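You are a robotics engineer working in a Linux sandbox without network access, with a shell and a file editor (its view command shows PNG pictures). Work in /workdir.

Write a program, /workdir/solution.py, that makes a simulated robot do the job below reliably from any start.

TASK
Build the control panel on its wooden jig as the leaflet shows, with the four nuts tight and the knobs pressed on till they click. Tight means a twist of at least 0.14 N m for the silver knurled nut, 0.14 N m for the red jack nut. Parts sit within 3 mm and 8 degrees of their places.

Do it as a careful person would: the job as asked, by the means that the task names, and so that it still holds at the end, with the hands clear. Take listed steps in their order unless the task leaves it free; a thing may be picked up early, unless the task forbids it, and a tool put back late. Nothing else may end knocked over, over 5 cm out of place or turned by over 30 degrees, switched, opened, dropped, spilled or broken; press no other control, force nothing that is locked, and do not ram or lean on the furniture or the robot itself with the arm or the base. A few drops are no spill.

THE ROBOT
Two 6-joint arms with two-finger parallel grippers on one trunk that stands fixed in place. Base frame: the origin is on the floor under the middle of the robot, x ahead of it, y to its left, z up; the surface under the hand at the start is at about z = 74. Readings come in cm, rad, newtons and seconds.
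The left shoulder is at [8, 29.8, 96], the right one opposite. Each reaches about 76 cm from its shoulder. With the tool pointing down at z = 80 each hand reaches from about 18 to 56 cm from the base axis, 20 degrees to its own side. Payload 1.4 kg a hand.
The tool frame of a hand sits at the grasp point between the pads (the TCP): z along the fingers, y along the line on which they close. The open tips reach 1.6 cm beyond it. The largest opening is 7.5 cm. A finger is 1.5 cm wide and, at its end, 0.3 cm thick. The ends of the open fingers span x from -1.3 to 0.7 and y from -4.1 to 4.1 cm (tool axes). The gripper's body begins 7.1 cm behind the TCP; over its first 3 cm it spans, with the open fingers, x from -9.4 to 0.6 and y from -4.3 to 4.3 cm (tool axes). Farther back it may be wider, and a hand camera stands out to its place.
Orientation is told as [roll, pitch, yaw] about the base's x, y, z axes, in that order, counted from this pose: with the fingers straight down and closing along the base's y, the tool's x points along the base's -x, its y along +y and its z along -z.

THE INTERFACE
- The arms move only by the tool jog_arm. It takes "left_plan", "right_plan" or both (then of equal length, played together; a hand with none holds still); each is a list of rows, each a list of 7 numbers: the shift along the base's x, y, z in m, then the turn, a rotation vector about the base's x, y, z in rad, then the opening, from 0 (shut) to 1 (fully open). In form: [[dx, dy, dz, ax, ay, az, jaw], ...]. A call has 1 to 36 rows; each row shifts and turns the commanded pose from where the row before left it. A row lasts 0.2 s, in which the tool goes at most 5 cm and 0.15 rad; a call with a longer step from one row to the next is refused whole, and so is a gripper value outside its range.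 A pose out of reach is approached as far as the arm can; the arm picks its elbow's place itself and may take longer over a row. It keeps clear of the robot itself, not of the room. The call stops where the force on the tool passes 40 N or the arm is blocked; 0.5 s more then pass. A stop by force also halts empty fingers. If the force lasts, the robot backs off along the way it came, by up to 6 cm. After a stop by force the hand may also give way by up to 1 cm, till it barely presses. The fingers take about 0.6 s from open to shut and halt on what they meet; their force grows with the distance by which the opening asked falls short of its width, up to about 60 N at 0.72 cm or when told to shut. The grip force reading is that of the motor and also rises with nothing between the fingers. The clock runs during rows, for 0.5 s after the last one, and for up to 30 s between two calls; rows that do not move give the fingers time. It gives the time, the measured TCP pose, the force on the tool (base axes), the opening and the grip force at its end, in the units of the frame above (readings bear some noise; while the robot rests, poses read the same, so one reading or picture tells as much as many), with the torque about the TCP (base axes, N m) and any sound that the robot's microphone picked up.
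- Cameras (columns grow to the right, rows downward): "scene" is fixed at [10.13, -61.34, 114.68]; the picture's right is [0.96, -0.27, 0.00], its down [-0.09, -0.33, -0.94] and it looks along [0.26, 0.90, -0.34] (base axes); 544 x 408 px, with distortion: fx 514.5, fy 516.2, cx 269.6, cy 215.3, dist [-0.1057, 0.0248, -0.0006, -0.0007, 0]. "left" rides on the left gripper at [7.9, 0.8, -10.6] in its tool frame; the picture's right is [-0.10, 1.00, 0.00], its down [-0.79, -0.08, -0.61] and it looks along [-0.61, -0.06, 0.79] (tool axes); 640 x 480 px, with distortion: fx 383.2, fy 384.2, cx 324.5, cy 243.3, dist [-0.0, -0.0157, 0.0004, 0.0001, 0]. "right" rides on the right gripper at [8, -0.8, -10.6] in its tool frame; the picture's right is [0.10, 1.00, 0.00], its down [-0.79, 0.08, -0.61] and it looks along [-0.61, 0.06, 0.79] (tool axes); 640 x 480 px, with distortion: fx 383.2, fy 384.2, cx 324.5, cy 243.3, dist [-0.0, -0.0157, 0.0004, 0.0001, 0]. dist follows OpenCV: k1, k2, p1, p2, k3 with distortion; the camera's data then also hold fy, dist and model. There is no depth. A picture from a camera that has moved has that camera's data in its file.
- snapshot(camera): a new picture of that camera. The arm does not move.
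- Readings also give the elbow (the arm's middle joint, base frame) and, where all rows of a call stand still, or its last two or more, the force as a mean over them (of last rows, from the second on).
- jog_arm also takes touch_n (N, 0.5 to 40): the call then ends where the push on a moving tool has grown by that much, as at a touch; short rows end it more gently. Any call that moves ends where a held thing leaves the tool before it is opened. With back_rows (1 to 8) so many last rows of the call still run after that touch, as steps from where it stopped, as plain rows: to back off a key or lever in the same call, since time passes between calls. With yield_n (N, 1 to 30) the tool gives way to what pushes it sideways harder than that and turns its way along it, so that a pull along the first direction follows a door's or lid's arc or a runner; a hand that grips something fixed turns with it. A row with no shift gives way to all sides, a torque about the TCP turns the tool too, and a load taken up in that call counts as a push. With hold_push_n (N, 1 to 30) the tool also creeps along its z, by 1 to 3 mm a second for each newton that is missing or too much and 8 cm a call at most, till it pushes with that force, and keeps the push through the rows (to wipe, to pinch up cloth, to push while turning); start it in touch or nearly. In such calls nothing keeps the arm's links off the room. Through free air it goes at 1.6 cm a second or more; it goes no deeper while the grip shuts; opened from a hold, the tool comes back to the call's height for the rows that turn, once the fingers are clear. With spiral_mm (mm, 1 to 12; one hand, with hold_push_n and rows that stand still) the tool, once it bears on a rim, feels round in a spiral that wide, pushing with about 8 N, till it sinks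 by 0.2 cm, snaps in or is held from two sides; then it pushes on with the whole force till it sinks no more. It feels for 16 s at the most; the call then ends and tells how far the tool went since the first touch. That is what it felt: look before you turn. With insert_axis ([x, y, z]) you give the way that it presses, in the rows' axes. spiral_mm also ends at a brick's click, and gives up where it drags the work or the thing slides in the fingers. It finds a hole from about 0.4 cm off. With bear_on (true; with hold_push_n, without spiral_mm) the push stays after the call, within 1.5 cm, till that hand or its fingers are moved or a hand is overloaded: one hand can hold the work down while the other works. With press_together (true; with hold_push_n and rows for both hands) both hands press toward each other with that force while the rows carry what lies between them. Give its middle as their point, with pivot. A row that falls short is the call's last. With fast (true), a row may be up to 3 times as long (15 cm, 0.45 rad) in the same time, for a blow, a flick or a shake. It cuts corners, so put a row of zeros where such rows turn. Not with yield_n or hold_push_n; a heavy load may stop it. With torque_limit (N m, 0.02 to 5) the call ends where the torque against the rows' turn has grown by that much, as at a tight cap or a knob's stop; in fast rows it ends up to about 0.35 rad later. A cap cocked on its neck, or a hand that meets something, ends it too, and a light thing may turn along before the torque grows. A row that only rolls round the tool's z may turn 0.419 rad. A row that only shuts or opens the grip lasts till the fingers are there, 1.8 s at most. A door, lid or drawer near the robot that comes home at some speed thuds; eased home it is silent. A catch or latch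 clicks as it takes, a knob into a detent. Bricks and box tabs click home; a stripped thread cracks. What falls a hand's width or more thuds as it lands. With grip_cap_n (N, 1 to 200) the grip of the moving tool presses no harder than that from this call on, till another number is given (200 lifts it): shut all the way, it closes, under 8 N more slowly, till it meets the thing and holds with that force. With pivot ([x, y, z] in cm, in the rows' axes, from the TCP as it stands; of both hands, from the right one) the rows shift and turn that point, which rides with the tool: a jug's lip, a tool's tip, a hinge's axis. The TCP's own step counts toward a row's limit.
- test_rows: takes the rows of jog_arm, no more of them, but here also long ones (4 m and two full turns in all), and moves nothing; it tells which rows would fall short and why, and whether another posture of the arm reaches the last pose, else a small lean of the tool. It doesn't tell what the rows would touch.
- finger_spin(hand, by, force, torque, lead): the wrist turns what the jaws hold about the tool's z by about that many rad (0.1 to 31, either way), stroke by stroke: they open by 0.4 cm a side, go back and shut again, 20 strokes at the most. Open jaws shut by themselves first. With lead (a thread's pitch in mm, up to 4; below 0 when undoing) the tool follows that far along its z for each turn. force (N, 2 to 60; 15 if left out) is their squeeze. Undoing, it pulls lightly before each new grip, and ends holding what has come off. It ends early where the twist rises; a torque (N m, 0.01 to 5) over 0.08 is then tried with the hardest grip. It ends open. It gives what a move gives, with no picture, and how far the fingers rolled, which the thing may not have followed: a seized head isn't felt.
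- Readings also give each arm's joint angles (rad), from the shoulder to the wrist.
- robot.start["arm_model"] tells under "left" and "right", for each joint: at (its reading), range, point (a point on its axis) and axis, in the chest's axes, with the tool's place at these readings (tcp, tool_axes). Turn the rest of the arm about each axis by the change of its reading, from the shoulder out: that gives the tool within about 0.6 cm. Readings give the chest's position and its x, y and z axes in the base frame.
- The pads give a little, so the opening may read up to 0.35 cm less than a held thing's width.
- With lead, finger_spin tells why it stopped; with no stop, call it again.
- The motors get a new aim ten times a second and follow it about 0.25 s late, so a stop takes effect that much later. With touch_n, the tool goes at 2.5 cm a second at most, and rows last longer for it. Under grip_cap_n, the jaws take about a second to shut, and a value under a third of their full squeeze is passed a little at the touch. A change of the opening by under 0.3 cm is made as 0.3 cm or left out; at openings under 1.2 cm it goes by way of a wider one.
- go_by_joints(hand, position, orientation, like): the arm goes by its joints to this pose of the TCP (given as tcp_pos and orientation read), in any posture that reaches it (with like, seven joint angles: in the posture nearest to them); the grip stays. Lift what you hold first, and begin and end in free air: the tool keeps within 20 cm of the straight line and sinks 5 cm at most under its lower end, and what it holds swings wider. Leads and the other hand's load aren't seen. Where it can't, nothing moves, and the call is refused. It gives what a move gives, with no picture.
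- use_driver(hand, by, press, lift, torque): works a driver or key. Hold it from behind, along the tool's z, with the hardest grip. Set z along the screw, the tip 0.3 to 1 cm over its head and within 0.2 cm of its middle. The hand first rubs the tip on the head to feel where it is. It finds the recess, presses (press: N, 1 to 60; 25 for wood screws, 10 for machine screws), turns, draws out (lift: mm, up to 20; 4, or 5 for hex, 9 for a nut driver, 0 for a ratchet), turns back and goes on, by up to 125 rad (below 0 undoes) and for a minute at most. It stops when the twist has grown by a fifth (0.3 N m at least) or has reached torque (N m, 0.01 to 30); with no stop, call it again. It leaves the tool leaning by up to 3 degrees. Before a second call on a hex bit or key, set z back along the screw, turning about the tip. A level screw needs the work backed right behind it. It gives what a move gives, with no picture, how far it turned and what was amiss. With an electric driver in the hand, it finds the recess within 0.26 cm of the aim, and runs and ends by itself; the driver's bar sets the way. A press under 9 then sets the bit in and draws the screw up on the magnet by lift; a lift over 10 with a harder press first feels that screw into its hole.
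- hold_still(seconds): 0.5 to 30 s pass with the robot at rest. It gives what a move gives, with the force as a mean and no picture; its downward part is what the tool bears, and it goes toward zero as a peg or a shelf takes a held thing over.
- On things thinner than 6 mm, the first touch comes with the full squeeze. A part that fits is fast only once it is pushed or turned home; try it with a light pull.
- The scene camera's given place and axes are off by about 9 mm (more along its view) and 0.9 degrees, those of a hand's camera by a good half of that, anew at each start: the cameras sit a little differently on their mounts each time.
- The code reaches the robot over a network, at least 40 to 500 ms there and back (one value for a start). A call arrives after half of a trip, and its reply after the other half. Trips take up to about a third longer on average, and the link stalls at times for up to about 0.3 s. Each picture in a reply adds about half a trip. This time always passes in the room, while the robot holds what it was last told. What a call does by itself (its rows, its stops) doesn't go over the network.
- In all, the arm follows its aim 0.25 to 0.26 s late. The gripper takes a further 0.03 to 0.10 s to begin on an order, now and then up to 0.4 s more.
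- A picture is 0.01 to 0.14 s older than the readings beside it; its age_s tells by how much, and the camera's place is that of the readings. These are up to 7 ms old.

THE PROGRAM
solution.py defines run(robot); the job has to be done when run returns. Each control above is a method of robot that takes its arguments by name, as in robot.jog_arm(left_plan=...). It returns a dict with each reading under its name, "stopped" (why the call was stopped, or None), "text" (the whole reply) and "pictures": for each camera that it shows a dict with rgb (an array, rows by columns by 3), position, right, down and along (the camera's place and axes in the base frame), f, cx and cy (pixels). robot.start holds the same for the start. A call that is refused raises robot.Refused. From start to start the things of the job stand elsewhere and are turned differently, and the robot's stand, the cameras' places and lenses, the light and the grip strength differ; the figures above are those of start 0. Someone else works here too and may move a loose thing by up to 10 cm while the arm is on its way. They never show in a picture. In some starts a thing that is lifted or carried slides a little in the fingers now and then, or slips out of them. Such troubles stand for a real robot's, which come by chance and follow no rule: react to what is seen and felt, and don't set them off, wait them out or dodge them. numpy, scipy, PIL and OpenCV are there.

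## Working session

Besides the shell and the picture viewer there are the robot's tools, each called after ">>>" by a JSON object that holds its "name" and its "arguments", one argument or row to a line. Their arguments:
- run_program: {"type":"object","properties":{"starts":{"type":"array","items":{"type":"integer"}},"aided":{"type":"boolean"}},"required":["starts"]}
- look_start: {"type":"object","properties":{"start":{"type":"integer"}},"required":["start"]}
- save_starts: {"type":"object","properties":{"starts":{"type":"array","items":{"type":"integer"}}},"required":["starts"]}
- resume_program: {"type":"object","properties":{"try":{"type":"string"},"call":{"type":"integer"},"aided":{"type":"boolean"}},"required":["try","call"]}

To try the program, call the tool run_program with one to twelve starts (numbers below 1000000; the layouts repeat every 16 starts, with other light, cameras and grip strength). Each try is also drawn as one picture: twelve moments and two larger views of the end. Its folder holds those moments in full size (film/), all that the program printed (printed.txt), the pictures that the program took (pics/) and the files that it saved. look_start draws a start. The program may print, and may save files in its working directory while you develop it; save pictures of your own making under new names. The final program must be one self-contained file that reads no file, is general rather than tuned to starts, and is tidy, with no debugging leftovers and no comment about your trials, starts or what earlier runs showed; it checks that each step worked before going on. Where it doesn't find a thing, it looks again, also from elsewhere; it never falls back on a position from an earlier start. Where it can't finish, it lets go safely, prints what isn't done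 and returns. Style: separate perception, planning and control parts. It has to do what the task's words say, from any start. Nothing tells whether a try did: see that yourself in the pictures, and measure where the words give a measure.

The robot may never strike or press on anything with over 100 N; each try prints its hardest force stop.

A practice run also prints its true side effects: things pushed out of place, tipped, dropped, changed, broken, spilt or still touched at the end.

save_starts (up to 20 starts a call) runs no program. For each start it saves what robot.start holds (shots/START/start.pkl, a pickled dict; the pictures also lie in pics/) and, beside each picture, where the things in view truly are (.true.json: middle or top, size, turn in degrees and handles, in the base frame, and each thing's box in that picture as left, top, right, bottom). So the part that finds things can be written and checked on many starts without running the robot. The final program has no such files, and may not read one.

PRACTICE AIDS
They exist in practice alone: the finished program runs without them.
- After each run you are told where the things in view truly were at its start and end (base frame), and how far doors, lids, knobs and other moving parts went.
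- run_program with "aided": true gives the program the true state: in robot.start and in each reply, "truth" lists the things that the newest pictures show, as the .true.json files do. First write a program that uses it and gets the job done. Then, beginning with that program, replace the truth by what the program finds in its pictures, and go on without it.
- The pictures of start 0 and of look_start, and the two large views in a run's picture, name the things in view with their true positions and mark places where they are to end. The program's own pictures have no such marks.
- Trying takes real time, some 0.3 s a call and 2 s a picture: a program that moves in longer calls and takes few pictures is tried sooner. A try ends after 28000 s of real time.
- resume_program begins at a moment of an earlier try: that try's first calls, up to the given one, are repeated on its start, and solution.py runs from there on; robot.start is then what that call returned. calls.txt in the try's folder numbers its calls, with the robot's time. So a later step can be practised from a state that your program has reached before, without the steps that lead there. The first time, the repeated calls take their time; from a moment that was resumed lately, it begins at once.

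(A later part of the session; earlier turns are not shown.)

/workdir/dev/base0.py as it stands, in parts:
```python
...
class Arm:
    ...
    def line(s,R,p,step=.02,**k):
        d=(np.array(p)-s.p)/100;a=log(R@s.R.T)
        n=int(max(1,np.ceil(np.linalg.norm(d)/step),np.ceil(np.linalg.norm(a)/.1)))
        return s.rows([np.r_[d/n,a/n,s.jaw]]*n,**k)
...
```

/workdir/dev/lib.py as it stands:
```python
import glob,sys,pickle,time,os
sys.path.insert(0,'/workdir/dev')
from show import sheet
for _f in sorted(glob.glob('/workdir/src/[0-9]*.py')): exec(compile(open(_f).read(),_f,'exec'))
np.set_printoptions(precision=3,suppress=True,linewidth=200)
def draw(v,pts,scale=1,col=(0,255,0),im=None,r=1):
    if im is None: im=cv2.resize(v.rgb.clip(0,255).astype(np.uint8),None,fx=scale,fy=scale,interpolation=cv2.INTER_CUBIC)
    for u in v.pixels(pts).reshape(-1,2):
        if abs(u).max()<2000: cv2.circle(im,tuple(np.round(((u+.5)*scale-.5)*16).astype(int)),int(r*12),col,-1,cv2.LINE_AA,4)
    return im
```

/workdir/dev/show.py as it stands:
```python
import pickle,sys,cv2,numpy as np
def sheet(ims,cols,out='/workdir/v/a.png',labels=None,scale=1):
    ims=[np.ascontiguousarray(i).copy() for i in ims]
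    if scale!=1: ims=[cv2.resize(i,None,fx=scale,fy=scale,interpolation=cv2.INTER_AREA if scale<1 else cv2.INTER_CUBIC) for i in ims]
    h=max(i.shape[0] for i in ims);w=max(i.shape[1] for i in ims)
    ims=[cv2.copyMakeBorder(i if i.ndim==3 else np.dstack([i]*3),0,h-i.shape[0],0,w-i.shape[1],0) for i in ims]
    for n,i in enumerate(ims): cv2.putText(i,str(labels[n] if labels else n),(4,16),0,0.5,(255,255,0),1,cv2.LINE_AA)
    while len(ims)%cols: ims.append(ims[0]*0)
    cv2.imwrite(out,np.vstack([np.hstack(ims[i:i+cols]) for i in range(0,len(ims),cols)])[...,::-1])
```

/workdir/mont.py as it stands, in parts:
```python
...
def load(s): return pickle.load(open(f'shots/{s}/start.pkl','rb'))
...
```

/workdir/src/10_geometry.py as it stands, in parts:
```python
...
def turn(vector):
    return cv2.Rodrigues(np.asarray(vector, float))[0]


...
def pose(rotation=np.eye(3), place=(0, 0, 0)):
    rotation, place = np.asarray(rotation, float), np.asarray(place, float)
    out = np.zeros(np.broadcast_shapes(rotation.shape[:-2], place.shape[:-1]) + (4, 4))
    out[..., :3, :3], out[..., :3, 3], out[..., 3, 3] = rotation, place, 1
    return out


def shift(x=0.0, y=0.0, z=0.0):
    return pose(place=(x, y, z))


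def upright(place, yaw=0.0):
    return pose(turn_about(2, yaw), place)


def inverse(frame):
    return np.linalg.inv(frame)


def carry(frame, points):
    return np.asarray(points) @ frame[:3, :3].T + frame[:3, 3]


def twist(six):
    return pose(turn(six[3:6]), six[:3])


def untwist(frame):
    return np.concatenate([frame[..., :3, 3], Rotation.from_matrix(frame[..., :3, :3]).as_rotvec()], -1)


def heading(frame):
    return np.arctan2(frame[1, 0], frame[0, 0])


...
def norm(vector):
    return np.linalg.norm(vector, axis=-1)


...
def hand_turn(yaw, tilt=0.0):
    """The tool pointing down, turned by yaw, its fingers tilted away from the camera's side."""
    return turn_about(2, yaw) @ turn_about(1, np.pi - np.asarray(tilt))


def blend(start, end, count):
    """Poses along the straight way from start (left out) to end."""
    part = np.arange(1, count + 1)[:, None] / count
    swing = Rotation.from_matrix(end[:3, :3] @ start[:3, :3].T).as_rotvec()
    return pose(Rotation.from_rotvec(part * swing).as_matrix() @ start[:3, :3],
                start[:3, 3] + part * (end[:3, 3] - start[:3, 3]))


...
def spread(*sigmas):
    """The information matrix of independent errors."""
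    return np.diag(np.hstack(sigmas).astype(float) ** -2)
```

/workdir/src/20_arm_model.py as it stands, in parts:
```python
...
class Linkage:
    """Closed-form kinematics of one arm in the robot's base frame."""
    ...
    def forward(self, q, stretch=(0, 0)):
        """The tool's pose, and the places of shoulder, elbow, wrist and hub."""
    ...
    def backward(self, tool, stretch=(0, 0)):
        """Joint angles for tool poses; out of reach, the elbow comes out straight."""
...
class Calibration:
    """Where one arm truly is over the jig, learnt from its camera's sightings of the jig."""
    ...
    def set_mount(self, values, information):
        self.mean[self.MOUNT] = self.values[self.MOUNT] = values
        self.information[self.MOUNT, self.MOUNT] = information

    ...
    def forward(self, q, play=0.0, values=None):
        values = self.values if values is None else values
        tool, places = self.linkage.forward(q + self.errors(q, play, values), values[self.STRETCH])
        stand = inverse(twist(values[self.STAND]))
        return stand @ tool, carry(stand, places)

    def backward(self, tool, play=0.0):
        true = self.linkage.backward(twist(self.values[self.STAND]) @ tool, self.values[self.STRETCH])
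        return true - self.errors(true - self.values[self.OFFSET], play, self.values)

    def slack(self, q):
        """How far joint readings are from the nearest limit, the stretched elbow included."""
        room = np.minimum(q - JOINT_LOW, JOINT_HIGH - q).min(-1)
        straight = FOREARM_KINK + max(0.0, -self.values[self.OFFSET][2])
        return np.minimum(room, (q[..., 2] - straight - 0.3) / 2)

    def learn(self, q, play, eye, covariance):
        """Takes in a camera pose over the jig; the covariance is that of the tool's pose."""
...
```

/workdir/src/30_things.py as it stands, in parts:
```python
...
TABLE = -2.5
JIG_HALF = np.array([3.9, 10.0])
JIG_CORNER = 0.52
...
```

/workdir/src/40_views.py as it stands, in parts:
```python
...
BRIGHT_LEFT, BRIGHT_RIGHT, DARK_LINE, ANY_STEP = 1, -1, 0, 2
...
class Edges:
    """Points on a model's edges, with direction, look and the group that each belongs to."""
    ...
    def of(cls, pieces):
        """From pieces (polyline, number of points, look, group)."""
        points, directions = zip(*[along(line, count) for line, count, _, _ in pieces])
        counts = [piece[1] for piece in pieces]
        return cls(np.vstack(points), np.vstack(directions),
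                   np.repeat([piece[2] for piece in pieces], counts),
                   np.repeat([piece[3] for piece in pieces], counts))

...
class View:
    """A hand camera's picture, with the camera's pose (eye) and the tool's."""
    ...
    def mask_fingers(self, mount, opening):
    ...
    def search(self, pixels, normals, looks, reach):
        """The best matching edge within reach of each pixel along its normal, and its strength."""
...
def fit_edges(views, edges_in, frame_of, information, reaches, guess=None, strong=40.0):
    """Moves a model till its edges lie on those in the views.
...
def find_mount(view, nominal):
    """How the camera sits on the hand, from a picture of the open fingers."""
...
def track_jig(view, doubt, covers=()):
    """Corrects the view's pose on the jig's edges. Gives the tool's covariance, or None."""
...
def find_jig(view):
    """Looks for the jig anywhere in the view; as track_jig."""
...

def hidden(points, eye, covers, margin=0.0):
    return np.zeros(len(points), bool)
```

```bash
cd /workdir/src; python - <<'EOF'
p='/workdir/src/40_views.py';s=open(p).read()
s=s[:s.index('def hidden(points, eye, covers')]
open(p,'w').write(s)
EOF
cat >> 30_things.py <<'EOF'
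@dataclass(frozen=True)
class Solid:
    """An upright prism: a box of half sizes `half` about `middle`, rounded off by `radius`."""
    radius: float
    low: float
    high: float
    half: tuple = (0.0, 0.0)
    middle: tuple = (0.0, 0.0)
    taper: float = 0.0

    def beside(self, points):
        offset = points[..., :2] - self.middle
        beyond = np.abs(offset) - self.half
        outside = norm(np.maximum(beyond, 0)) + np.minimum(beyond.max(-1), 0)
        return outside - self.radius - self.taper * np.clip(offset[..., 1], -self.half[1], self.half[1])

    def distance(self, points):
        beside = self.beside(points)
        above = np.maximum(points[..., 2] - self.high, self.low - points[..., 2])
        return np.hypot(np.maximum(beside, 0), np.maximum(above, 0)) + np.minimum(np.maximum(beside, above), 0)

    def blocks(self, points, eye, margin):
        """Whether the sight lines from the eye to the points pass through."""
        rise = np.maximum(eye[2] - points[:, 2], 0.01)
        enter, leave = (np.clip((z - points[:, 2]) / rise, 0, 1) for z in (self.low, self.high))
        part = enter[:, None] + (leave - enter)[:, None] * np.linspace(0.03, 1, 12)
        spots = points[:, None] + part[..., None] * (eye - points)[:, None]
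        return (self.beside(spots) < margin).any(1) & (points[:, 2] < self.high - 0.01)


@dataclass(frozen=True, eq=False)
class Kind:
    """A kind of thing. Round ones stand on their origin, with a tab toward -x if they have one."""
    name: str
    solids: tuple
    rings: tuple = ()
    radius: float = 0.0
    height: float = 0.0
    has_tab: bool = False


TAB = (Solid(0, 0.1, 0.31, (0.6, 0.8), (-1.45, 0)), Solid(0, 0.3, 0.43, (0.35, 0.7), (-2.0, 0)))
POT = dict(solids=(Solid(1.2, 0, 1.4), Solid(0.435, 1.4, 2.0), Solid(0.3, 2.0, 3.55)) + TAB,
           rings=((1.2, 0.1), (1.2, 1.4), (0.435, 1.4), (0.435, 2.0), (0.21, 3.6)), radius=1.2, height=3.6, has_tab=True)
VOLUME = Kind("volume potentiometer", **POT)
TONE = Kind("tone potentiometer", **POT)
JACK = Kind("jack socket", (Solid(0.99, 0, 1.4), Solid(0.465, 1.4, 2.1)) + TAB,
            ((0.99, 0.1), (0.99, 1.4), (0.465, 1.4), (0.465, 2.1), (0.272, 2.1)), 0.99, 2.1, True)
SILVER_NUT = Kind("silver nut", (Solid(0.85, 0, 0.8),), ((0.85, 0), (0.85, 0.8), (0.467, 0.8)), 0.85, 0.8)
RED_NUT = Kind("red nut", (Solid(1.05, 0, 0.8),), ((1.05, 0), (1.05, 0.8), (0.463, 0.8)), 1.05, 0.8)
KNOB = Kind("knob", (Solid(1.33, 0, 0.06), Solid(0.96, 0.45, 1.8)), ((1.346, 0.05), (0.711, 1.89)), 0.96, 1.9)
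PLATE_HOLES = np.array([[0.0, y, 0.0] for y in (6.6, 2.2, -2.2, -6.6)])
PLATE_THICKNESS = 0.2
PLATE = Kind("plate", (Solid(1.78, -PLATE_THICKNESS, 0, (0, 7.1), (0, -0.31), 0.0423),))
JIG = Kind("jig", (Solid(JIG_CORNER, TABLE, 0, tuple(JIG_HALF - JIG_CORNER)),))
REST = Kind("plate rest", tuple(Solid(0, TABLE, TABLE + 1.0, (2.4, 0.4), (-11.2, y)) for y in (4.5, -4.5))
            + (Solid(0, TABLE, TABLE + 0.4, (0.8, 5.6), (-11.2, 0)),))


@dataclass(eq=False)
class Thing:
    kind: Kind
    frame: np.ndarray = field(default_factory=lambda: np.eye(4))

    @property
    def place(self):
        return self.frame[:3, 3]

    def distance(self, points):
        local = carry(inverse(self.frame), points)
        return np.min([solid.distance(local) for solid in self.kind.solids], 0)


def hidden(points, eye, things, margin=0.0):
    """Which points the things hide from the eye."""
    covered = np.zeros(len(points), bool)
    for thing in things:
        back = inverse(thing.frame)
        local, local_eye = carry(back, points), carry(back, eye)
        for solid in thing.kind.solids:
            covered |= solid.blocks(local, local_eye, margin)
    return covered


EOF
cat > 45_parts.py <<'EOF'
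# ======================================================================================
# Perception: the loose parts
# ======================================================================================

FLANK, TAB_EDGE = 10, 11


def fixed_edges(kind):
    """The edges of a part that don't depend on where it is seen from."""
    if kind is PLATE:
        body = kind.solids[0]
        wide, narrow = body.middle[1] + body.half[1], body.middle[1] - body.half[1]
        flare = np.arcsin(body.taper)
        head = arc((0, wide), body.radius + body.taper * body.half[1], -flare, np.pi + flare)
        tail = arc((0, narrow), body.radius - body.taper * body.half[1], np.pi + flare, 2 * np.pi - flare)
        lines = [(head, 30, 0), (tail, 24, 1), ([head[-1], tail[0]], 50, 2), ([tail[-1], head[0]], 50, 3)]
        lines += [(arc(hole, 0.51), 16, 4 + k) for k, hole in enumerate(PLATE_HOLES)]
    else:
        lines = [(arc((0, 0), radius, z=z), 36 if radius > 0.6 else 20, k) for k, (radius, z) in enumerate(kind.rings)]
    if kind.has_tab:
        lines += [([(-1.0, y, 0.31), (-2.05, y, 0.31)], 5, TAB_EDGE) for y in (0.8, -0.8)]
        for y in (-0.552, 0, 0.552):
            lines += [([(-1.7, y + s, 0.43), (-2.3, y + s, 0.43)], 3, TAB_EDGE) for s in (0.15, -0.15)]
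            lines += [([(x, y - 0.07, 0.43), (x, y + 0.07, 0.43)], 2, TAB_EDGE) for x in (-1.645, -2.355)]
    return Edges.of([(line, count, ANY_STEP, group) for line, count, group in lines])


ROUND_KINDS = (VOLUME, TONE, JACK, SILVER_NUT, RED_NUT, KNOB)
FIXED_EDGES = {kind: fixed_edges(kind) for kind in ROUND_KINDS + (PLATE,)}


def part_edges(kind, frame, eye, covers=()):
    """The edges of a part that can be seen from the eye."""
    local = carry(inverse(frame), eye)
    edges, flanks = FIXED_EDGES[kind], []
    for solid in kind.solids:
        if solid.half == (0, 0) and solid.high - solid.low > 0.35 and norm(local[:2]) > 2:
            swing = np.arccos(solid.radius / norm(local[:2]))
            for angle in np.arctan2(local[1], local[0]) + np.array([swing, -swing]):
                spot = solid.radius * np.cos(angle), solid.radius * np.sin(angle)
                flanks.append(([spot + (solid.low,), spot + (solid.high,)], 6, ANY_STEP, FLANK))
    if flanks:
        edges = Edges(*(np.concatenate(pair) for pair in zip(vars(edges).values(), vars(Edges.of(flanks)).values())))
    edges = edges[~hidden(edges.points, local, [Thing(kind)], margin=-0.02)]
    return edges[~hidden(carry(frame, edges.points), eye, covers, margin=0.05)]


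def fit_part(kind, frame, views, information, reaches, covers=()):
    """Fits a part's pose; the prior is on its shift and turn in its own frame."""
    return fit_edges(views, lambda view, now, _: part_edges(kind, now, view.eye[:3, 3], covers),
                     lambda six: frame @ twist(six), information, reaches)


EOF
cat > 70_arm.py <<'EOF'
# ======================================================================================
# Control: one arm
# ======================================================================================

class Arm:
    """Moves one hand to true poses over the jig and takes its pictures."""

    def __init__(self, robot, side, state):
        self.robot, self.side, self.state = robot, side, state
        self.linkage = Linkage(side, state["chest position"])
        self.calibration = Calibration(self.linkage)
        self.jaw = self.opening
        self.play = np.zeros(3)
        self.drift = np.zeros(3)

    def reading(self, name):
        return self.state[f"{self.side}_{name}"]

    @property
    def told(self):
        """The tool's pose as the robot tells it."""
        axes = Rotation.from_euler("xyz", self.reading("orientation")).as_matrix() @ np.diag([-1.0, 1, -1])
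        return pose(axes, self.reading("tcp_pos"))

    @property
    def q(self):
        return self.linkage.backward(self.told)

    @property
    def tool(self):
        return shift(*self.drift) @ self.calibration.forward(self.q, self.play)[0]

    @property
    def opening(self):
        return self.reading("opening")

    @property
    def force(self):
        return np.array(self.state.get(f"{self.side}_mean force", self.reading("contact_force")))

    def jog(self, joints, openings=None, **options):
        """Plays joint readings, one a row, from where the arm is. Tells why it stopped, if it did."""
        poses = np.concatenate([self.told[None], self.linkage.forward(joints)[0]])
        swings = Rotation.from_matrix(poses[1:, :3, :3] @ np.swapaxes(poses[:-1, :3, :3], 1, 2)).as_rotvec()
        return self.send(np.c_[np.diff(poses[:, :3, 3], axis=0) / 100, swings], openings, **options)

    def send(self, steps, openings=None, **options):
        openings = np.broadcast_to(self.jaw if openings is None else openings, len(steps))
        rows = np.c_[steps, np.clip(openings / FULL_OPENING, 0, 1)]
        self.jaw = openings[-1]
        for first in range(0, len(rows), 36):
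            before = self.q
            reply = self.robot.jog_arm(**{f"{self.side}_plan": rows[first:first + 36].tolist()}, **options)
            self.state.clear()
            self.state.update(reply)
            self.play = np.clip(self.play + (self.q - before)[Calibration.LOOSE_JOINTS] / 0.002, -1, 1)
            if reply["stopped"]:
                return reply["stopped"]
        return None

    def joints_for(self, tools):
        """Readings at which the tool has these poses, one after the other."""
        tools = shift(*-self.drift) @ tools
        way = np.diff(self.calibration.backward(tools, self.play), axis=0, prepend=self.q[None])
        play, plays = self.play, []
        for step in way[:, Calibration.LOOSE_JOINTS]:
            play = np.clip(play + step / 0.002, -1, 1)
            plays.append(play)
        return self.calibration.backward(tools, np.array(plays))

    def move(self, target, step=2.0, **options):
        """Goes straight to the target, so many cm a row."""
        gap = untwist(inverse(self.tool) @ target)
        count = int(max(1, np.ceil(norm(gap[:3]) / step), np.ceil(norm(gap[3:]) / 0.1)))
        return self.jog(self.joints_for(blend(self.tool, target, count)), **options)

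    def settle(self, target, tolerance=0.05, tries=3):
        for _ in range(tries):
            if norm(self.tool[:3, 3] - target[:3, 3]) < tolerance:
                break
            self.move(target)

    def swing_to(self, joints):
        """Goes by even joint motion."""
        start, count = self.q, 1
        while True:
            way = start + (joints - start) * np.linspace(0, 1, count + 1)[:, None]
            poses = self.linkage.forward(way)[0]
            steps = untwist(inverse(poses[:-1]) @ poses[1:])
            if norm(steps[:, :3]).max() < 3.5 and norm(steps[:, 3:]).max() < 0.13:
                return self.jog(way[1:])
            count += 1

    def set_jaw(self, opening, **options):
        self.send(np.zeros((1, 6)), opening, **options)

    def wait(self, rows=3):
        self.send(np.zeros((rows, 6)))

    def snapshot(self):
        view = View(self.robot.snapshot(camera=self.side)["pictures"][self.side])
        view.tool = self.tool
        view.eye = view.tool @ self.calibration.mount
        view.mask_fingers(self.calibration.mount, self.opening)
        return view

    def look(self, covers=()):
        """Takes a picture, and corrects the arm's calibration if the jig is in it."""
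        view, known = self.snapshot(), len(self.calibration.sightings)
        covariance = track_jig(view, 1.0 if known < 6 else 0.3, covers) if known else find_jig(view)
        view.on_jig = covariance is not None
        if view.on_jig:
            self.calibration.learn(self.q, self.play, view.eye, covariance)
            self.drift = np.zeros(3)
            expected = self.tool
            gain = 0.05 ** 2 * inverse(0.05 ** 2 * np.eye(3) + covariance[:3, :3])
            self.drift = expected[:3, :3] @ gain @ (inverse(expected) @ view.tool)[:3, 3]
        return view


EOF
cd ../dev; cat > harness.py <<'EOF'
# development only: records calls, lets an experiment script run with the sources
import os,re,copy
TRUEJIG={1:(38.1,5.0),7:(38.1,-10),14:(48.1,0)}
NAME={'large volume potentiometer':VOLUME,'blue tone potentiometer':TONE,'black jack socket':JACK,'tapered control panel':PLATE,'silver knurled nut':SILVER_NUT,'red jack nut':RED_NUT,'black skirted knob':KNOB}
KINDS={k.name:k for k in ROUND_KINDS+(PLATE,JIG,REST)}
def _kind(n): return KINDS[n]
import copyreg; copyreg.pickle(Kind,lambda k:(_kind,(k.name,)))
class Spy:
    def __init__(s,r): s.r=r;s.n=0;s.start=r.start;s.Refused=r.Refused;s.truth=r.start.get('truth');s.pics=0;s.verbose=False
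    def __getattr__(s,name):
        if name.startswith('__'): raise AttributeError(name)
        f=getattr(s.r,name)
        def call(**k):
            x=f(**k);s.n+=1
            if x.get('truth') is not None: s.truth=x['truth']
            if name=='snapshot': s.pics+=1
            if x.get('stopped'): print(f'[{s.n}] stopped:',x['stopped'])
            extra=[l for l in x.get('text','').split('\n') if l and not re.match(r'(left|right|time|chest|truth)',l)]
            if extra and name!='snapshot' and not x.get('stopped'): print(f'[{s.n}]',' | '.join(extra)[:300])
            return x
        return call
    def __reduce__(s): return (_nospy,())
def _nospy(): return None
def layout(): return int(re.search(r'start(\d+)',os.getcwd()).group(1))
def truth_things(truth,jig):
    out=[]
    for t in truth:
        k=NAME.get(t['name'])
        if k is None: continue
        c=np.array(t['centre'])-np.r_[jig,76.5];a=np.radians(t.get('yaw',0)+90)
        if k.has_tab: c[:2]+=(.68 if k is JACK else .58)*np.array([np.cos(a),np.sin(a)])
        c[2]+=.1 if k is PLATE else -k.height/2
        out.append(Thing(k,upright(c,a)))
    return out
def deg(x): return np.degrees(x).round(1)
def sv(name,v,*pts,crop=None,scale=2):
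    im=None
    for p,c in zip(pts,[(0,255,0),(255,0,255),(255,255,0)]*9): im=draw(v,p,scale,c,im)
    if im is None: im=draw(v,np.zeros((0,3)),scale)
    if crop: im=im[crop[1]*scale:crop[3]*scale,crop[0]*scale:crop[2]*scale]
    cv2.imwrite(name+'.png',im[...,::-1])
EOF
cat >> lib.py <<'EOF'
exec(compile(open('/workdir/dev/harness.py').read(),'harness.py','exec'))
EOF
cat > exp.py <<'EOF'
from lib import *
def goto(a,T):
    a.swing_to(a.joints_for(T[None])[0]);a.settle(T,.1,2)
def boot(robot,side):
    st=dict(robot.start);A={s:Arm(robot,s,st) for s in('left','right')}
    for s,a in A.items(): a.swing_to(a.linkage.backward(pose(hand_turn(0),(27,-42*a.linkage.sense,96))))
    a=A[side];sg=-a.linkage.sense;pics=[]
    for p,t in(((30,20*sg,96),0),((30,8*sg,96),10),((38,4*sg,96),10)):
        a.swing_to(a.linkage.backward(pose(hand_turn(0,np.radians(t)),p)));pics.append(robot.snapshot(camera=side)['pictures'][side])
    f=find_mount(View(dict(pics[0],rgb=np.mean([p['rgb'] for p in pics],0))),a.linkage.mount);a.calibration.set_mount(f.values,f.information)
    v=a.look();print('jig',v.on_jig,a.calibration.values[:3])
    for yaw,t,h,y in((0,0,12,0),(-50,10,9,2),(-90,0,11,0),(30,15,8,2),(-20,-8,8,-3),(-70,20,8,-2),(0,10,6,3),(-30,0,6,0)):
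        R=hand_turn(np.radians(yaw*sg),np.radians(t));cam=R@[7.9,0,-10.6];d=R@[-.37,0,.93]
        T=pose(R,np.array([0,y*sg,0])-d*(h+cam[2])/-d[2]-cam)
        if a.calibration.slack(a.calibration.backward(T))<.03: continue
        goto(a,T);b=a.tool;v=a.look();print('cal',v.on_jig,(v.tool-b)[:3,3],a.drift)
    return A
def keep(robot,name,obj): pickle.dump(obj,open(f'/workdir/dev/ck_{name}.pkl','wb'));print('CHECKPOINT',name,'call',robot.n)
def restore(robot,name):
    o=pickle.load(open(f'/workdir/dev/ck_{name}.pkl','rb'))
    for a in o['A'].values(): a.robot=robot
    return o
EOF
cat > ../solution.py <<'EOF'
import sys; sys.path.insert(0,'/workdir/dev')
from exp import *
def run(robot):
    robot=Spy(robot);A=boot(robot,'left');a=A['left']
    robot.snapshot(camera='scene');things=truth_things(robot.truth,(38.1,5))
    for t in things: print(t.kind.name,t.place,deg(heading(t.frame)))
    keep(robot,'a',dict(A=A,things=things))
    for ax in range(3):
        p0=a.told[:3,3];o=[]
        for s in [1]*8+[-1]*8:
            a.send(np.eye(6)[ax][None]*.0003*s);o.append((a.told[ax,3]-p0[ax])*10)
        print(ax,np.round(o,1))
    T=upright((0,0,0))@pose(hand_turn(0),(2.5,4.4,2.4));goto(a,T);a.set_jaw(0)
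    print(a.tool[:3,3],a.force)
    for i in range(16):
        a.send(np.array([[0,0,-.001,0,0,0],[0]*6,[0]*6]));print(a.tool[:3,3],a.force,a.reading('wrist_torque'))
    for i in range(8):
        a.send(np.array([[0,0,.001,0,0,0],[0]*6,[0]*6]));print(a.tool[:3,3],a.force)
    a.move(T);print(a.tool[:3,3],a.force)
    a.move(shift(z=-2)@T,step=.2,touch_n=3);print(a.tool[:3,3],a.force);a.wait();print(a.tool[:3,3],a.force)
    a.move(T);print(a.tool[:3,3],a.force)
EOF
```

```text
(no output)
```

>>> {"name": "run_program", "arguments": {
  "starts": [1],
  "aided": true
}}

```text
start 1: the program ran to its end; ended at 122 s after 113 calls; force stops 0; side effects: none; picture: runs/005_start1/film.png
truly, at the start (base frame, cm): large volume potentiometer middle [28.6, 19.2, 75.8], turned -40.0 degrees; large volume potentiometer middle [47.6, 23.7, 75.8], turned 153.0 degrees; blue tone potentiometer middle [45.4, 4.2, 75.8], turned 82.0 degrees; black jack socket middle [48.5, 17.4, 75.0], turned 115.0 degrees; tapered control panel middle [27.1, 2.8, 75.1], turned -91.0 degrees; silver knurled nut middle [38.4, -9.8, 74.4], turned -130.0 degrees; silver knurled nut middle [43.5, -10.1, 74.4], turned 166.0 degrees; silver knurled nut middle [49.4, -16.4, 74.4], turned 10.0 degrees; red jack nut middle [52.6, 2.4, 74.4], turned 45.0 degrees; black skirted knob middle [47.2, -2.0, 74.9], turned 159.0 degrees; black skirted knob middle [41.2, 22.4, 74.9], turned -114.0 degrees; black skirted knob middle [50.1, 10.8, 74.9], turned 34.0 degrees; green pickup base middle [26.3, -40.5, 76.2], turned -90.0 degrees; grey bar magnet middle [27.5, -56.5, 74.4], turned -90.0 degrees; grey bar magnet middle [32.5, -56.5, 74.4], turned -90.0 degrees; steel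 pole piece middle [32.0, -27.0, 75.8], turned -90.0 degrees
truly, at the end (base frame, cm): large volume potentiometer middle [28.6, 19.2, 75.8], turned -40.0 degrees; large volume potentiometer middle [47.6, 23.7, 75.8], turned 153.0 degrees; blue tone potentiometer middle [45.4, 4.2, 75.8], turned 82.0 degrees; black jack socket middle [48.5, 17.4, 75.0], turned 115.0 degrees; tapered control panel middle [27.1, 2.8, 75.1], turned -91.0 degrees; silver knurled nut middle [38.4, -9.8, 74.4], turned -130.0 degrees; silver knurled nut middle [43.5, -10.1, 74.4], turned 166.0 degrees; silver knurled nut middle [49.4, -16.4, 74.4], turned 10.0 degrees; red jack nut middle [52.6, 2.4, 74.4], turned 45.0 degrees; black skirted knob middle [47.2, -2.0, 74.9], turned 159.0 degrees; black skirted knob middle [41.2, 22.4, 74.9], turned -114.0 degrees; black skirted knob middle [50.1, 10.8, 74.9], turned 34.0 degrees; green pickup base middle [26.3, -40.5, 76.2], turned -90.0 degrees; leaflet middle [66.4, 5.0, 87.3], turned -90.0 degrees; steel pole piece middle [32.0, -27.0, 75.8], turned -90.0 degrees; grey bar magnet middle [27.5, -56.5, 74.4], turned -90.0 degrees
  -0.012] [-0.012  0.022 -0.013]
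cal True [-0.017  0.038 -0.025] [-0.013  0.026 -0.022]
cal True [0.003 0.002 0.037] [-0.007  0.016  0.009]
volume potentiometer [-9.127 14.644 -2.5  ] 50.0
volume potentiometer [ 9.237 18.183 -2.5  ] -117.0
tone potentiometer [ 6.726 -0.719 -2.5  ] 172.0
jack socket [ 9.784 12.113 -2.55 ] -155.0
plate [-11.   -2.2  -1.3] -1.0
silver nut [  0.3 -14.8  -2.5] -40.0
silver nut [  5.4 -15.1  -2.5] -104.0
silver nut [ 11.3 -21.4  -2.5] 100.0
red nut [14.5 -2.6 -2.5] 135.0
knob [ 9.1  -7.   -2.55] -111.0
knob [ 3.1  17.4  -2.55] -24.0
knob [12.    5.8  -2.55] 124.0
CHECKPOINT a call 33
0 [-0.3 -0.3 -0.3 -0.3  1.1  1.2  2.3  2.3  2.3  2.8  2.2  1.2  1.1 -0.1 -0.1 -0.6]
1 [ 0.   0.   0.5  0.7  1.8  1.8  1.8  1.8  2.1  2.1  2.1  2.1  1.4 -0.4 -0.3 -0.4]
2 [0.  0.  0.  1.2 1.2 1.3 1.3 1.3 1.3 1.3 1.3 1.3 0.7 0.7 0.3 0.4]
[2.388 4.482 2.333] [ 1.07 -0.52 -0.26]
[2.441 4.453 2.283] [-0.77  0.24  0.14] [0.03, 0.03, 0.02]
[2.438 4.465 2.221] [ 0.23 -0.24  0.15] [0.04, 0.06, 0.0]
[2.479 4.447 2.131] [ 0.26 -0.21  0.61] [0.01, 0.02, 0.01]
[2.328 4.535 1.991] [ 0.75 -0.45  0.18] [-0.01, -0.02, 0.0]
[2.397 4.499 1.87 ] [-0.66  0.28  0.12] [0.02, 0.02, -0.01]
[2.433 4.482 1.809] [-1.47  0.62  0.46] [0.01, 0.02, 0.0]
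[2.429 4.503 1.718] [-0.35 -0.1   0.78] [0.0, 0.02, -0.03]
[2.444 4.502 1.598] [-1.31  0.51  0.02] [0.05, 0.01, 0.01]
[2.453 4.496 1.567] [-1.5   0.64  2.79] [0.02, -0.05, -0.01]
[2.45  4.497 1.547] [-1.4   0.84  4.66] [-0.02, -0.05, 0.01]
[2.431 4.493 1.507] [-1.66  0.67  6.61] [0.0, -0.06, -0.01]
[2.431 4.506 1.507] [-0.82  0.16  6.84] [0.03, -0.06, -0.01]
[2.432 4.504 1.487] [-0.3   0.59  8.47] [-0.03, -0.06, -0.02]
[2.413 4.508 1.466] [-0.22  0.24 10.35] [0.01, -0.08, 0.03]
[2.413 4.5   1.456] [ 1.02  0.07 10.67] [0.0, -0.08, -0.04]
[2.401 4.507 1.426] [ 1.04  0.1  12.6 ] [0.06, -0.13, -0.03]
[2.401 4.507 1.426] [ 1.4   0.01 12.68]
[2.4   4.505 1.456] [ 2.06 -0.35 11.37]
[2.39  4.497 1.466] [-0.86  0.83  8.5 ]
[2.389 4.488 1.496] [-1.41  0.98  5.75]
[2.397 4.484 1.516] [-1.79  1.18  3.64]
[2.401 4.48  1.556] [-1.79  1.12  1.51]
[2.401 4.48  1.556] [-1.89  0.74  2.68]
[2.42  4.46  1.586] [ 1.01 -0.47  2.04]
[2.552 4.483 2.244] [ 0.  -0.1 -0.3]
[111] stopped: stopped in row 7 (left hand): the force on the tool changed by as much as was asked; the commanded pose now lies on the row's line, as far along as the tool got
[2.546 4.427 1.609] [-1.1  0.5  0. ]
[2.546 4.427 1.609] [-0.71  0.52  0.4 ]
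[2.562 4.395 2.244] [-1.2  0.5  0.1]
```

```bash
cd /workdir; cat > solution.py <<'EOF'
import sys; sys.path.insert(0,'/workdir/dev')
from exp import *
def run(robot):
    st=dict(robot.start);A={s:Arm(robot,s,st) for s in('left','right')};rng=np.random.default_rng(layout());out={}
    for s,a in A.items(): a.swing_to(a.linkage.backward(pose(hand_turn(0),(27,-42*a.linkage.sense,96))))
    for s,p in(('left',(38,12,86)),('right',(45,-8,86))):
        a=A[s];T=pose(hand_turn(.5*a.linkage.sense,.1),p);a.swing_to(a.linkage.backward(T));a.jog(a.linkage.backward(T)[None]);q0=a.q;c=np.zeros(6);L=[]
        for i in range(70):
            n=1 if i<45 else 4
            d=rng.normal(size=6)*[.002,.002,.002,.004,.004,.004]*rng.choice([.3,1,2])-.15*c;c+=d
            a.send(np.tile(d/n,(n,1)))
            aim=pose(turn(c[3:])@T[:3,:3],T[:3,3]+100*c[:3]);L.append((a.linkage.backward(aim),a.q,a.told[:3,3]-aim[:3,3],a.force))
        out[s]=[np.array(x) for x in zip(*L)]
        a.swing_to(a.linkage.backward(pose(hand_turn(0),(27,-42*a.linkage.sense,96))))
    pickle.dump(out,open('fr.pkl','wb'))
EOF
```

```text
(no output)
```

>>> {"name": "run_program", "arguments": {
  "starts": [1,20,39],
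  "aided": true
}}

```text
start 1: the program ran to its end; ended at 177 s after 148 calls; force stops 0; side effects: none; picture: runs/006_start1/film.png
truly, at the start (base frame, cm): large volume potentiometer middle [28.6, 19.2, 75.8], turned -40.0 degrees; large volume potentiometer middle [47.6, 23.7, 75.8], turned 153.0 degrees; blue tone potentiometer middle [45.4, 4.2, 75.8], turned 82.0 degrees; black jack socket middle [48.5, 17.4, 75.0], turned 115.0 degrees; tapered control panel middle [27.1, 2.8, 75.1], turned -91.0 degrees; silver knurled nut middle [38.4, -9.8, 74.4], turned -130.0 degrees; silver knurled nut middle [43.5, -10.1, 74.4], turned 166.0 degrees; silver knurled nut middle [49.4, -16.4, 74.4], turned 10.0 degrees; red jack nut middle [52.6, 2.4, 74.4], turned 45.0 degrees; black skirted knob middle [47.2, -2.0, 74.9], turned 159.0 degrees; black skirted knob middle [41.2, 22.4, 74.9], turned -114.0 degrees; black skirted knob middle [50.1, 10.8, 74.9], turned 34.0 degrees; green pickup base middle [26.3, -40.5, 76.2], turned -90.0 degrees; grey bar magnet middle [27.5, -56.5, 74.4], turned -90.0 degrees; grey bar magnet middle [32.5, -56.5, 74.4], turned -90.0 degrees; steel pole piece middle [32.0, -27.0, 75.8], turned -90.0 degrees
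truly, at the end (base frame, cm): large volume potentiometer middle [28.6, 19.2, 75.8], turned -40.0 degrees; large volume potentiometer middle [47.6, 23.7, 75.8], turned 153.0 degrees; blue tone potentiometer middle [45.4, 4.2, 75.8], turned 82.0 degrees; black jack socket middle [48.5, 17.4, 75.0], turned 115.0 degrees; tapered control panel middle [27.1, 2.8, 75.1], turned -91.0 degrees; silver knurled nut middle [38.4, -9.8, 74.4], turned -130.0 degrees; silver knurled nut middle [43.5, -10.1, 74.4], turned 166.0 degrees; silver knurled nut middle [49.4, -16.4, 74.4], turned 10.0 degrees; red jack nut middle [52.6, 2.4, 74.4], turned 45.0 degrees; black skirted knob middle [47.2, -2.0, 74.9], turned 159.0 degrees; black skirted knob middle [41.2, 22.4, 74.9], turned -114.0 degrees; black skirted knob middle [50.1, 10.8, 74.9], turned 34.0 degrees; green pickup base middle [26.3, -40.5, 76.2], turned -90.0 degrees; short spreader middle [41.0, 50.8, 76.4], turned 0.0 degrees; steel pole piece middle [32.0, -27.0, 75.8], turned -90.0 degrees; grey bar magnet middle [27.5, -56.5, 74.4], turned -90.0 degrees

start 20: the program ran to its end; ended at 203 s after 148 calls; force stops 0; side effects: none; picture: runs/006_start20/film.png
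truly, at the start (base frame, cm): large volume potentiometer middle [54.8, 8.5, 75.8], turned 37.0 degrees; large volume potentiometer middle [53.0, -2.3, 75.8], turned 115.0 degrees; blue tone potentiometer middle [26.1, 12.2, 75.8], turned 53.0 degrees; black jack socket middle [46.3, 8.0, 75.0], turned 94.0 degrees; tapered control panel middle [27.0, -5.0, 75.1], turned -90.0 degrees; silver knurled nut middle [26.6, -29.3, 74.4], turned -9.0 degrees; silver knurled nut middle [37.4, 8.3, 74.4], turned 117.0 degrees; silver knurled nut middle [33.0, -13.0, 74.4], turned 169.0 degrees; red jack nut middle [26.3, -17.1, 74.4], turned 23.0 degrees; black skirted knob middle [48.4, -12.2, 74.9], turned -22.0 degrees; black skirted knob middle [45.6, -17.7, 74.9], turned -170.0 degrees; black skirted knob middle [32.7, -4.6, 74.9], turned 137.0 degrees; steel pole piece middle [32.0, -33.0, 75.8], turned -90.0 degrees; short spreader middle [41.0, 40.8, 76.4], turned 0.0 degrees; steel pole piece middle [36.0, -33.0, 75.8], turned -90.0 degrees; steel pole piece middle [40.0, -33.0, 75.8], turned -90.0 degrees
truly, at the end (base frame, cm): large volume potentiometer middle [54.8, 8.5, 75.8], turned 37.0 degrees; large volume potentiometer middle [53.0, -2.3, 75.8], turned 115.0 degrees; blue tone potentiometer middle [26.1, 12.2, 75.8], turned 53.0 degrees; black jack socket middle [46.3, 8.0, 75.0], turned 94.0 degrees; tapered control panel middle [27.0, -5.0, 75.1], turned -90.0 degrees; silver knurled nut middle [26.6, -29.3, 74.4], turned -9.0 degrees; silver knurled nut middle [37.4, 8.3, 74.4], turned 117.0 degrees; silver knurled nut middle [33.0, -13.0, 74.4], turned 169.0 degrees; red jack nut middle [26.3, -17.1, 74.4], turned 23.0 degrees; black skirted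 knob middle [48.4, -12.2, 74.9], turned -22.0 degrees; black skirted knob middle [45.6, -17.7, 74.9], turned -170.0 degrees; black skirted knob middle [32.7, -4.6, 74.9], turned 137.0 degrees; steel pole piece middle [32.0, -37.0, 75.8], turned -90.0 degrees; green pickup base middle [26.3, -50.5, 76.2], turned -90.0 degrees; steel pole piece middle [36.0, -37.0, 75.8], turned -90.0 degrees; steel pole piece middle [32.0, -33.0, 75.8], turned -90.0 degrees

start 39: the program ran to its end; ended at 165 s after 148 calls; force stops 0; side effects: none; picture: runs/006_start39/film.png
truly, at the start (base frame, cm): large volume potentiometer middle [55.5, 1.6, 75.8], turned -78.0 degrees; large volume potentiometer middle [33.8, 3.6, 75.8], turned -1.0 degrees; blue tone potentiometer middle [42.6, 4.0, 75.8], turned -148.0 degrees; black jack socket middle [53.2, 6.9, 75.0], turned 156.0 degrees; tapered control panel middle [32.0, -11.7, 74.1], turned -91.0 degrees; silver knurled nut middle [41.4, -22.6, 74.4], turned 117.0 degrees; silver knurled nut middle [50.3, -20.5, 74.4], turned -100.0 degrees; silver knurled nut middle [42.9, -31.1, 74.4], turned 58.0 degrees; red jack nut middle [49.3, -2.0, 74.4], turned 128.0 degrees; black skirted knob middle [34.3, 9.7, 74.9], turned -175.0 degrees; black skirted knob middle [49.3, -28.0, 74.9], turned -122.0 degrees; black skirted knob middle [43.8, -16.3, 74.9], turned 175.0 degrees; steel pole piece middle [32.0, -38.0, 75.8], turned -90.0 degrees; steel pole piece middle [36.0, -38.0, 75.8], turned -90.0 degrees; steel pole piece middle [40.0, -38.0, 75.8], turned -90.0 degrees; short spreader middle [41.0, 35.8, 76.4], turned 0.0 degrees
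truly, at the end (base frame, cm): large volume potentiometer middle [55.5, 1.6, 75.8], turned -78.0 degrees; large volume potentiometer middle [33.8, 3.6, 75.8], turned -1.0 degrees; blue tone potentiometer middle [42.6, 4.0, 75.8], turned -148.0 degrees; black jack socket middle [53.2, 6.9, 75.0], turned 156.0 degrees; tapered control panel middle [32.0, -11.7, 74.1], turned -91.0 degrees; silver knurled nut middle [41.4, -22.6, 74.4], turned 117.0 degrees; silver knurled nut middle [50.3, -20.5, 74.4], turned -100.0 degrees; silver knurled nut middle [42.9, -31.1, 74.4], turned 58.0 degrees; red jack nut middle [49.3, -2.0, 74.4], turned 128.0 degrees; black skirted knob middle [34.3, 9.7, 74.9], turned -175.0 degrees; black skirted knob middle [49.3, -28.0, 74.9], turned -122.0 degrees; black skirted knob middle [43.8, -16.3, 74.9], turned 175.0 degrees; steel pole piece middle [32.0, -42.0, 75.8], turned -90.0 degrees; steel pole piece middle [32.0, -38.0, 75.8], turned -90.0 degrees; steel pole piece middle [36.0, -42.0, 75.8], turned -90.0 degrees; steel pole piece middle [36.0, -38.0, 75.8], turned -90.0 degrees
```

```bash
cd /workdir/dev; cat > t4.py <<'EOF'
from lib import *
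ims=[]
for f in sorted(glob.glob('../runs/*/fr.pkl')):
  for s,(qa,q,e,F) in pickle.load(open(f,'rb')).items():
    print(f,s,'err mm',e.std(0)*10,'F',F.std(0))
    lag=(qa-q)*1e3;lag-=np.median(lag,0);dq=np.diff(q,axis=0)*1e3;da=np.diff(qa,axis=0)*1e3
    o=[]
    for j in range(6):
        im=np.full((170,220,3),255,np.uint8);cv2.line(im,(110,0),(110,170),(0,0,0));cv2.line(im,(0,85),(220,85),(0,0,0))
        for i,(x,y) in enumerate(zip(da[:,j],lag[1:,j])): cv2.circle(im,(int(110+x*5),int(85-y*8)),2,(255,0,0) if i<44 else (0,0,255),-1)
        ims.append(im)
sheet(ims,6,labels=['']*99)
EOF
python t4.py
```

```text
../runs/006_start1/fr.pkl left err mm [0.7   0.521 0.603] F [1.131 0.807 0.523]
../runs/006_start1/fr.pkl right err mm [0.645 0.693 0.713] F [1.968 1.177 0.52 ]
../runs/006_start20/fr.pkl left err mm [0.577 0.568 0.654] F [1.042 0.731 0.544]
../runs/006_start20/fr.pkl right err mm [0.694 0.654 0.867] F [1.892 1.166 0.555]
../runs/006_start39/fr.pkl left err mm [0.54  0.609 0.779] F [1.124 0.739 0.598]
../runs/006_start39/fr.pkl right err mm [0.525 0.611 0.836] F [2.08  1.244 0.584]
```

View /workdir/v/a.png

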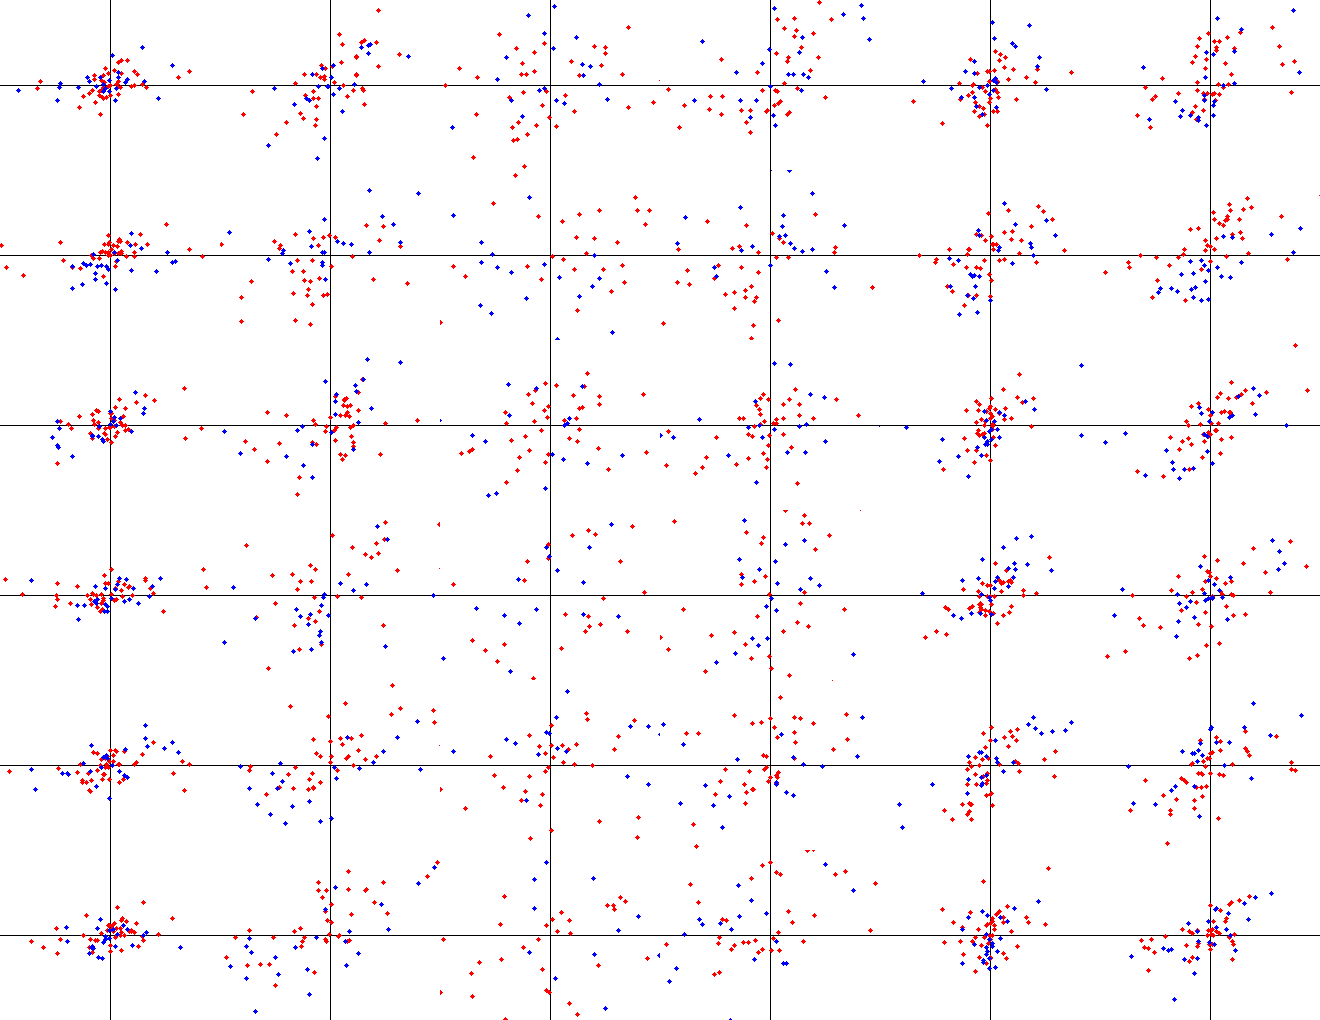

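```bash
cd /workdir; python - <<'EOF'
p='/workdir/src/70_arm.py';s=open(p).read()
a=s.index('    def jog(self');b=s.index('    def joints_for')
s=s[:a]+'''    def jog(self, joints, openings=None, touching=False, **options):
        """Plays joint readings, one a row. Tells why it stopped, if it did.

        The soft arm rests a little off its aim; that lag is learnt in free air and allowed for.
        """
        before = self.q
        aims = self.linkage.forward(np.atleast_2d(joints) + self.lag)[0]
        openings = np.broadcast_to(self.jaw if openings is None else openings, len(aims))
        stopped = None
        for first in range(0, len(aims), 36):
            stopped = stopped or self.send(aims[first:first + 36], openings[first:first + 36], **options)
        if stopped:
            self.aim = self.linkage.forward(self.q + self.lag)[0]
        elif not touching:
            share = np.clip(np.abs(self.q - before).max() / 0.3, 0.4, 0.8)
            self.lag += share * (self.linkage.backward(self.aim) - self.q - self.lag)
        return stopped

    def send(self, aims, openings, **options):
        before, poses = self.q, np.concatenate([self.aim[None], aims])
        swings = Rotation.from_matrix(poses[1:, :3, :3] @ np.swapaxes(poses[:-1, :3, :3], 1, 2)).as_rotvec()
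        rows = np.c_[np.diff(poses[:, :3, 3], axis=0) / 100, swings, np.clip(openings / FULL_OPENING, 0, 1)]
        rows[np.abs(rows) < 1e-9] = 0
        reply = self.robot.jog_arm(**{f"{self.side}_plan": rows.tolist()}, **options)
        self.state.clear()
        self.state.update(reply)
        self.aim, self.jaw = aims[-1], openings[-1]
        self.play = np.clip(self.play + (self.q - before)[Calibration.LOOSE_JOINTS] / 0.002, -1, 1)
        return reply["stopped"]

'''+s[b:]
s=s.replace('''        self.drift = np.zeros(3)

    def reading''','''        self.drift = np.zeros(3)
        self.aim, self.lag = self.told, np.zeros(6)

    def reading''')
s=s.replace("self.send(np.zeros((1, 6)), opening, **options)","self.send(self.aim[None], np.array([opening], float), **options)")
s=s.replace("self.send(np.zeros((rows, 6)))","self.send(np.tile(self.aim, (rows, 1, 1)), np.full(rows, self.jaw))")
open(p,'w').write(s)
EOF
cat >> dev/exp.py <<'EOF'
def st(a,tag=''): print(f'{tag:10s}',a.robot.n,'p',a.tool[:3,3].round(2),'aim-told',((a.aim-a.told)[:3,3]).round(2),'F',a.force.round(1),'M',a.reading('wrist_torque'),'o',a.opening,a.reading('finger_force'))
def grasp_pose(th,yaw,tilt,tipz):
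    R=hand_turn(np.radians(yaw),np.radians(tilt));return pose(R,th.place+[0,0,tipz]-R@[-.1,0,TIP])
def pick(a,th,yaw,tilt,tipz,cap=20,tag='p',width=None):
    k=th.kind;a.jaw=(width or 2*k.radius)+1.6
    goto(a,shift(z=6)@grasp_pose(th,yaw,tilt,tipz));H=shift(z=k.height+.6-tipz)@grasp_pose(th,yaw,tilt,tipz);a.move(H);a.settle(H)
    v=a.look();f=fit_part(k,th.frame,[v],spread(.3,.3,.05,.003,.003,.1 if k.has_tab else .001),(8,5,3,2));print('fit',f.values,f.share(),v.on_jig);th.frame=f.frame
    G=grasp_pose(th,yaw,tilt,tipz);a.move(shift(z=.5)@G,step=1);a.move(G);a.settle(G);st(a,'at grasp')
    held=inverse(a.tool)@th.frame;held[1,3]=0
    a.set_jaw(0,grip_cap_n=cap);st(a,'shut')
    a.move(shift(z=5.5)@G);v=a.look();held=inhand(a,v,k,held,tag)
    return held
def inhand(a,v,k,held,tag):
    f=fit_part(k,v.tool@held,[v],spread(.1,.1,.06,.02,.02,.05 if k.has_tab else .001),(5,3,2,2));print('inhand',tag,f.values[:3],deg(f.values[3:]),f.share(),'y',(inverse(v.tool)@f.frame)[1,3].round(3))
    sv(tag,v,carry(f.frame,part_edges(k,f.frame,v.eye[:3,3]).points),crop=(220,110,420,270),scale=3)
    return inverse(v.tool)@f.frame
def bring(a,k,held,seat,gap,tag,off=(0,0)):
    T=lambda z:shift(off[0],off[1],z)@seat@inverse(held)
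    goto(a,T(gap+3));a.move(T(gap+.3));v=a.look();held=inhand(a,v,k,held,tag);a.move(T(gap));a.settle(T(gap),.04,4)
    print('part at',(a.tool@held)[:3,3]-seat[:3,3],deg(untwist(inverse(seat)@a.tool@held)[3:]))
    return held,T
EOF
cat > solution.py <<'EOF'
import sys; sys.path.insert(0,'/workdir/dev')
from exp import *
def run(robot):
    robot=Spy(robot);A=boot(robot,'left');a=A['left']
    robot.snapshot(camera='scene');things=truth_things(robot.truth,(38.1,5))
    keep(robot,'a',dict(A=A,things=things))
    for i,pk,yaw,tilt,off in((0,0,0,0,(0,0)),(1,1,-80,0,(.12,0)),(2,2,50,0,(0,.2)),(3,3,-110,0,(0,0))):
        th=things[i];held=pick(a,th,yaw,tilt,.7,tag=f'p{i}');seat=upright(POCKETS[pk])
        held,T=bring(a,th.kind,held,seat,.75,f'h{i}',off)
        for z in(.5,.3,.1,-.1,-.3):
            a.move(T(z),touching=True);st(a,f'z{z}');print('     part',(a.tool@held)[:3,3]-seat[:3,3])
        v=a.look();inhand(a,v,th.kind,held,f's{i}')
        a.move(T(0),touching=True);a.set_jaw(3.6);a.move(T(4));v=a.look()
        f=fit_part(th.kind,seat,[v],spread(.1,.1,.2,.03,.03,.05),(5,3,2,2));print('RESULT',f.values[:3],deg(f.values[3:]),f.share());th.frame=f.frame
        a.move(T(8))
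    keep(robot,'b',dict(A=A,things=things))
EOF
```

```text
(no output)
```

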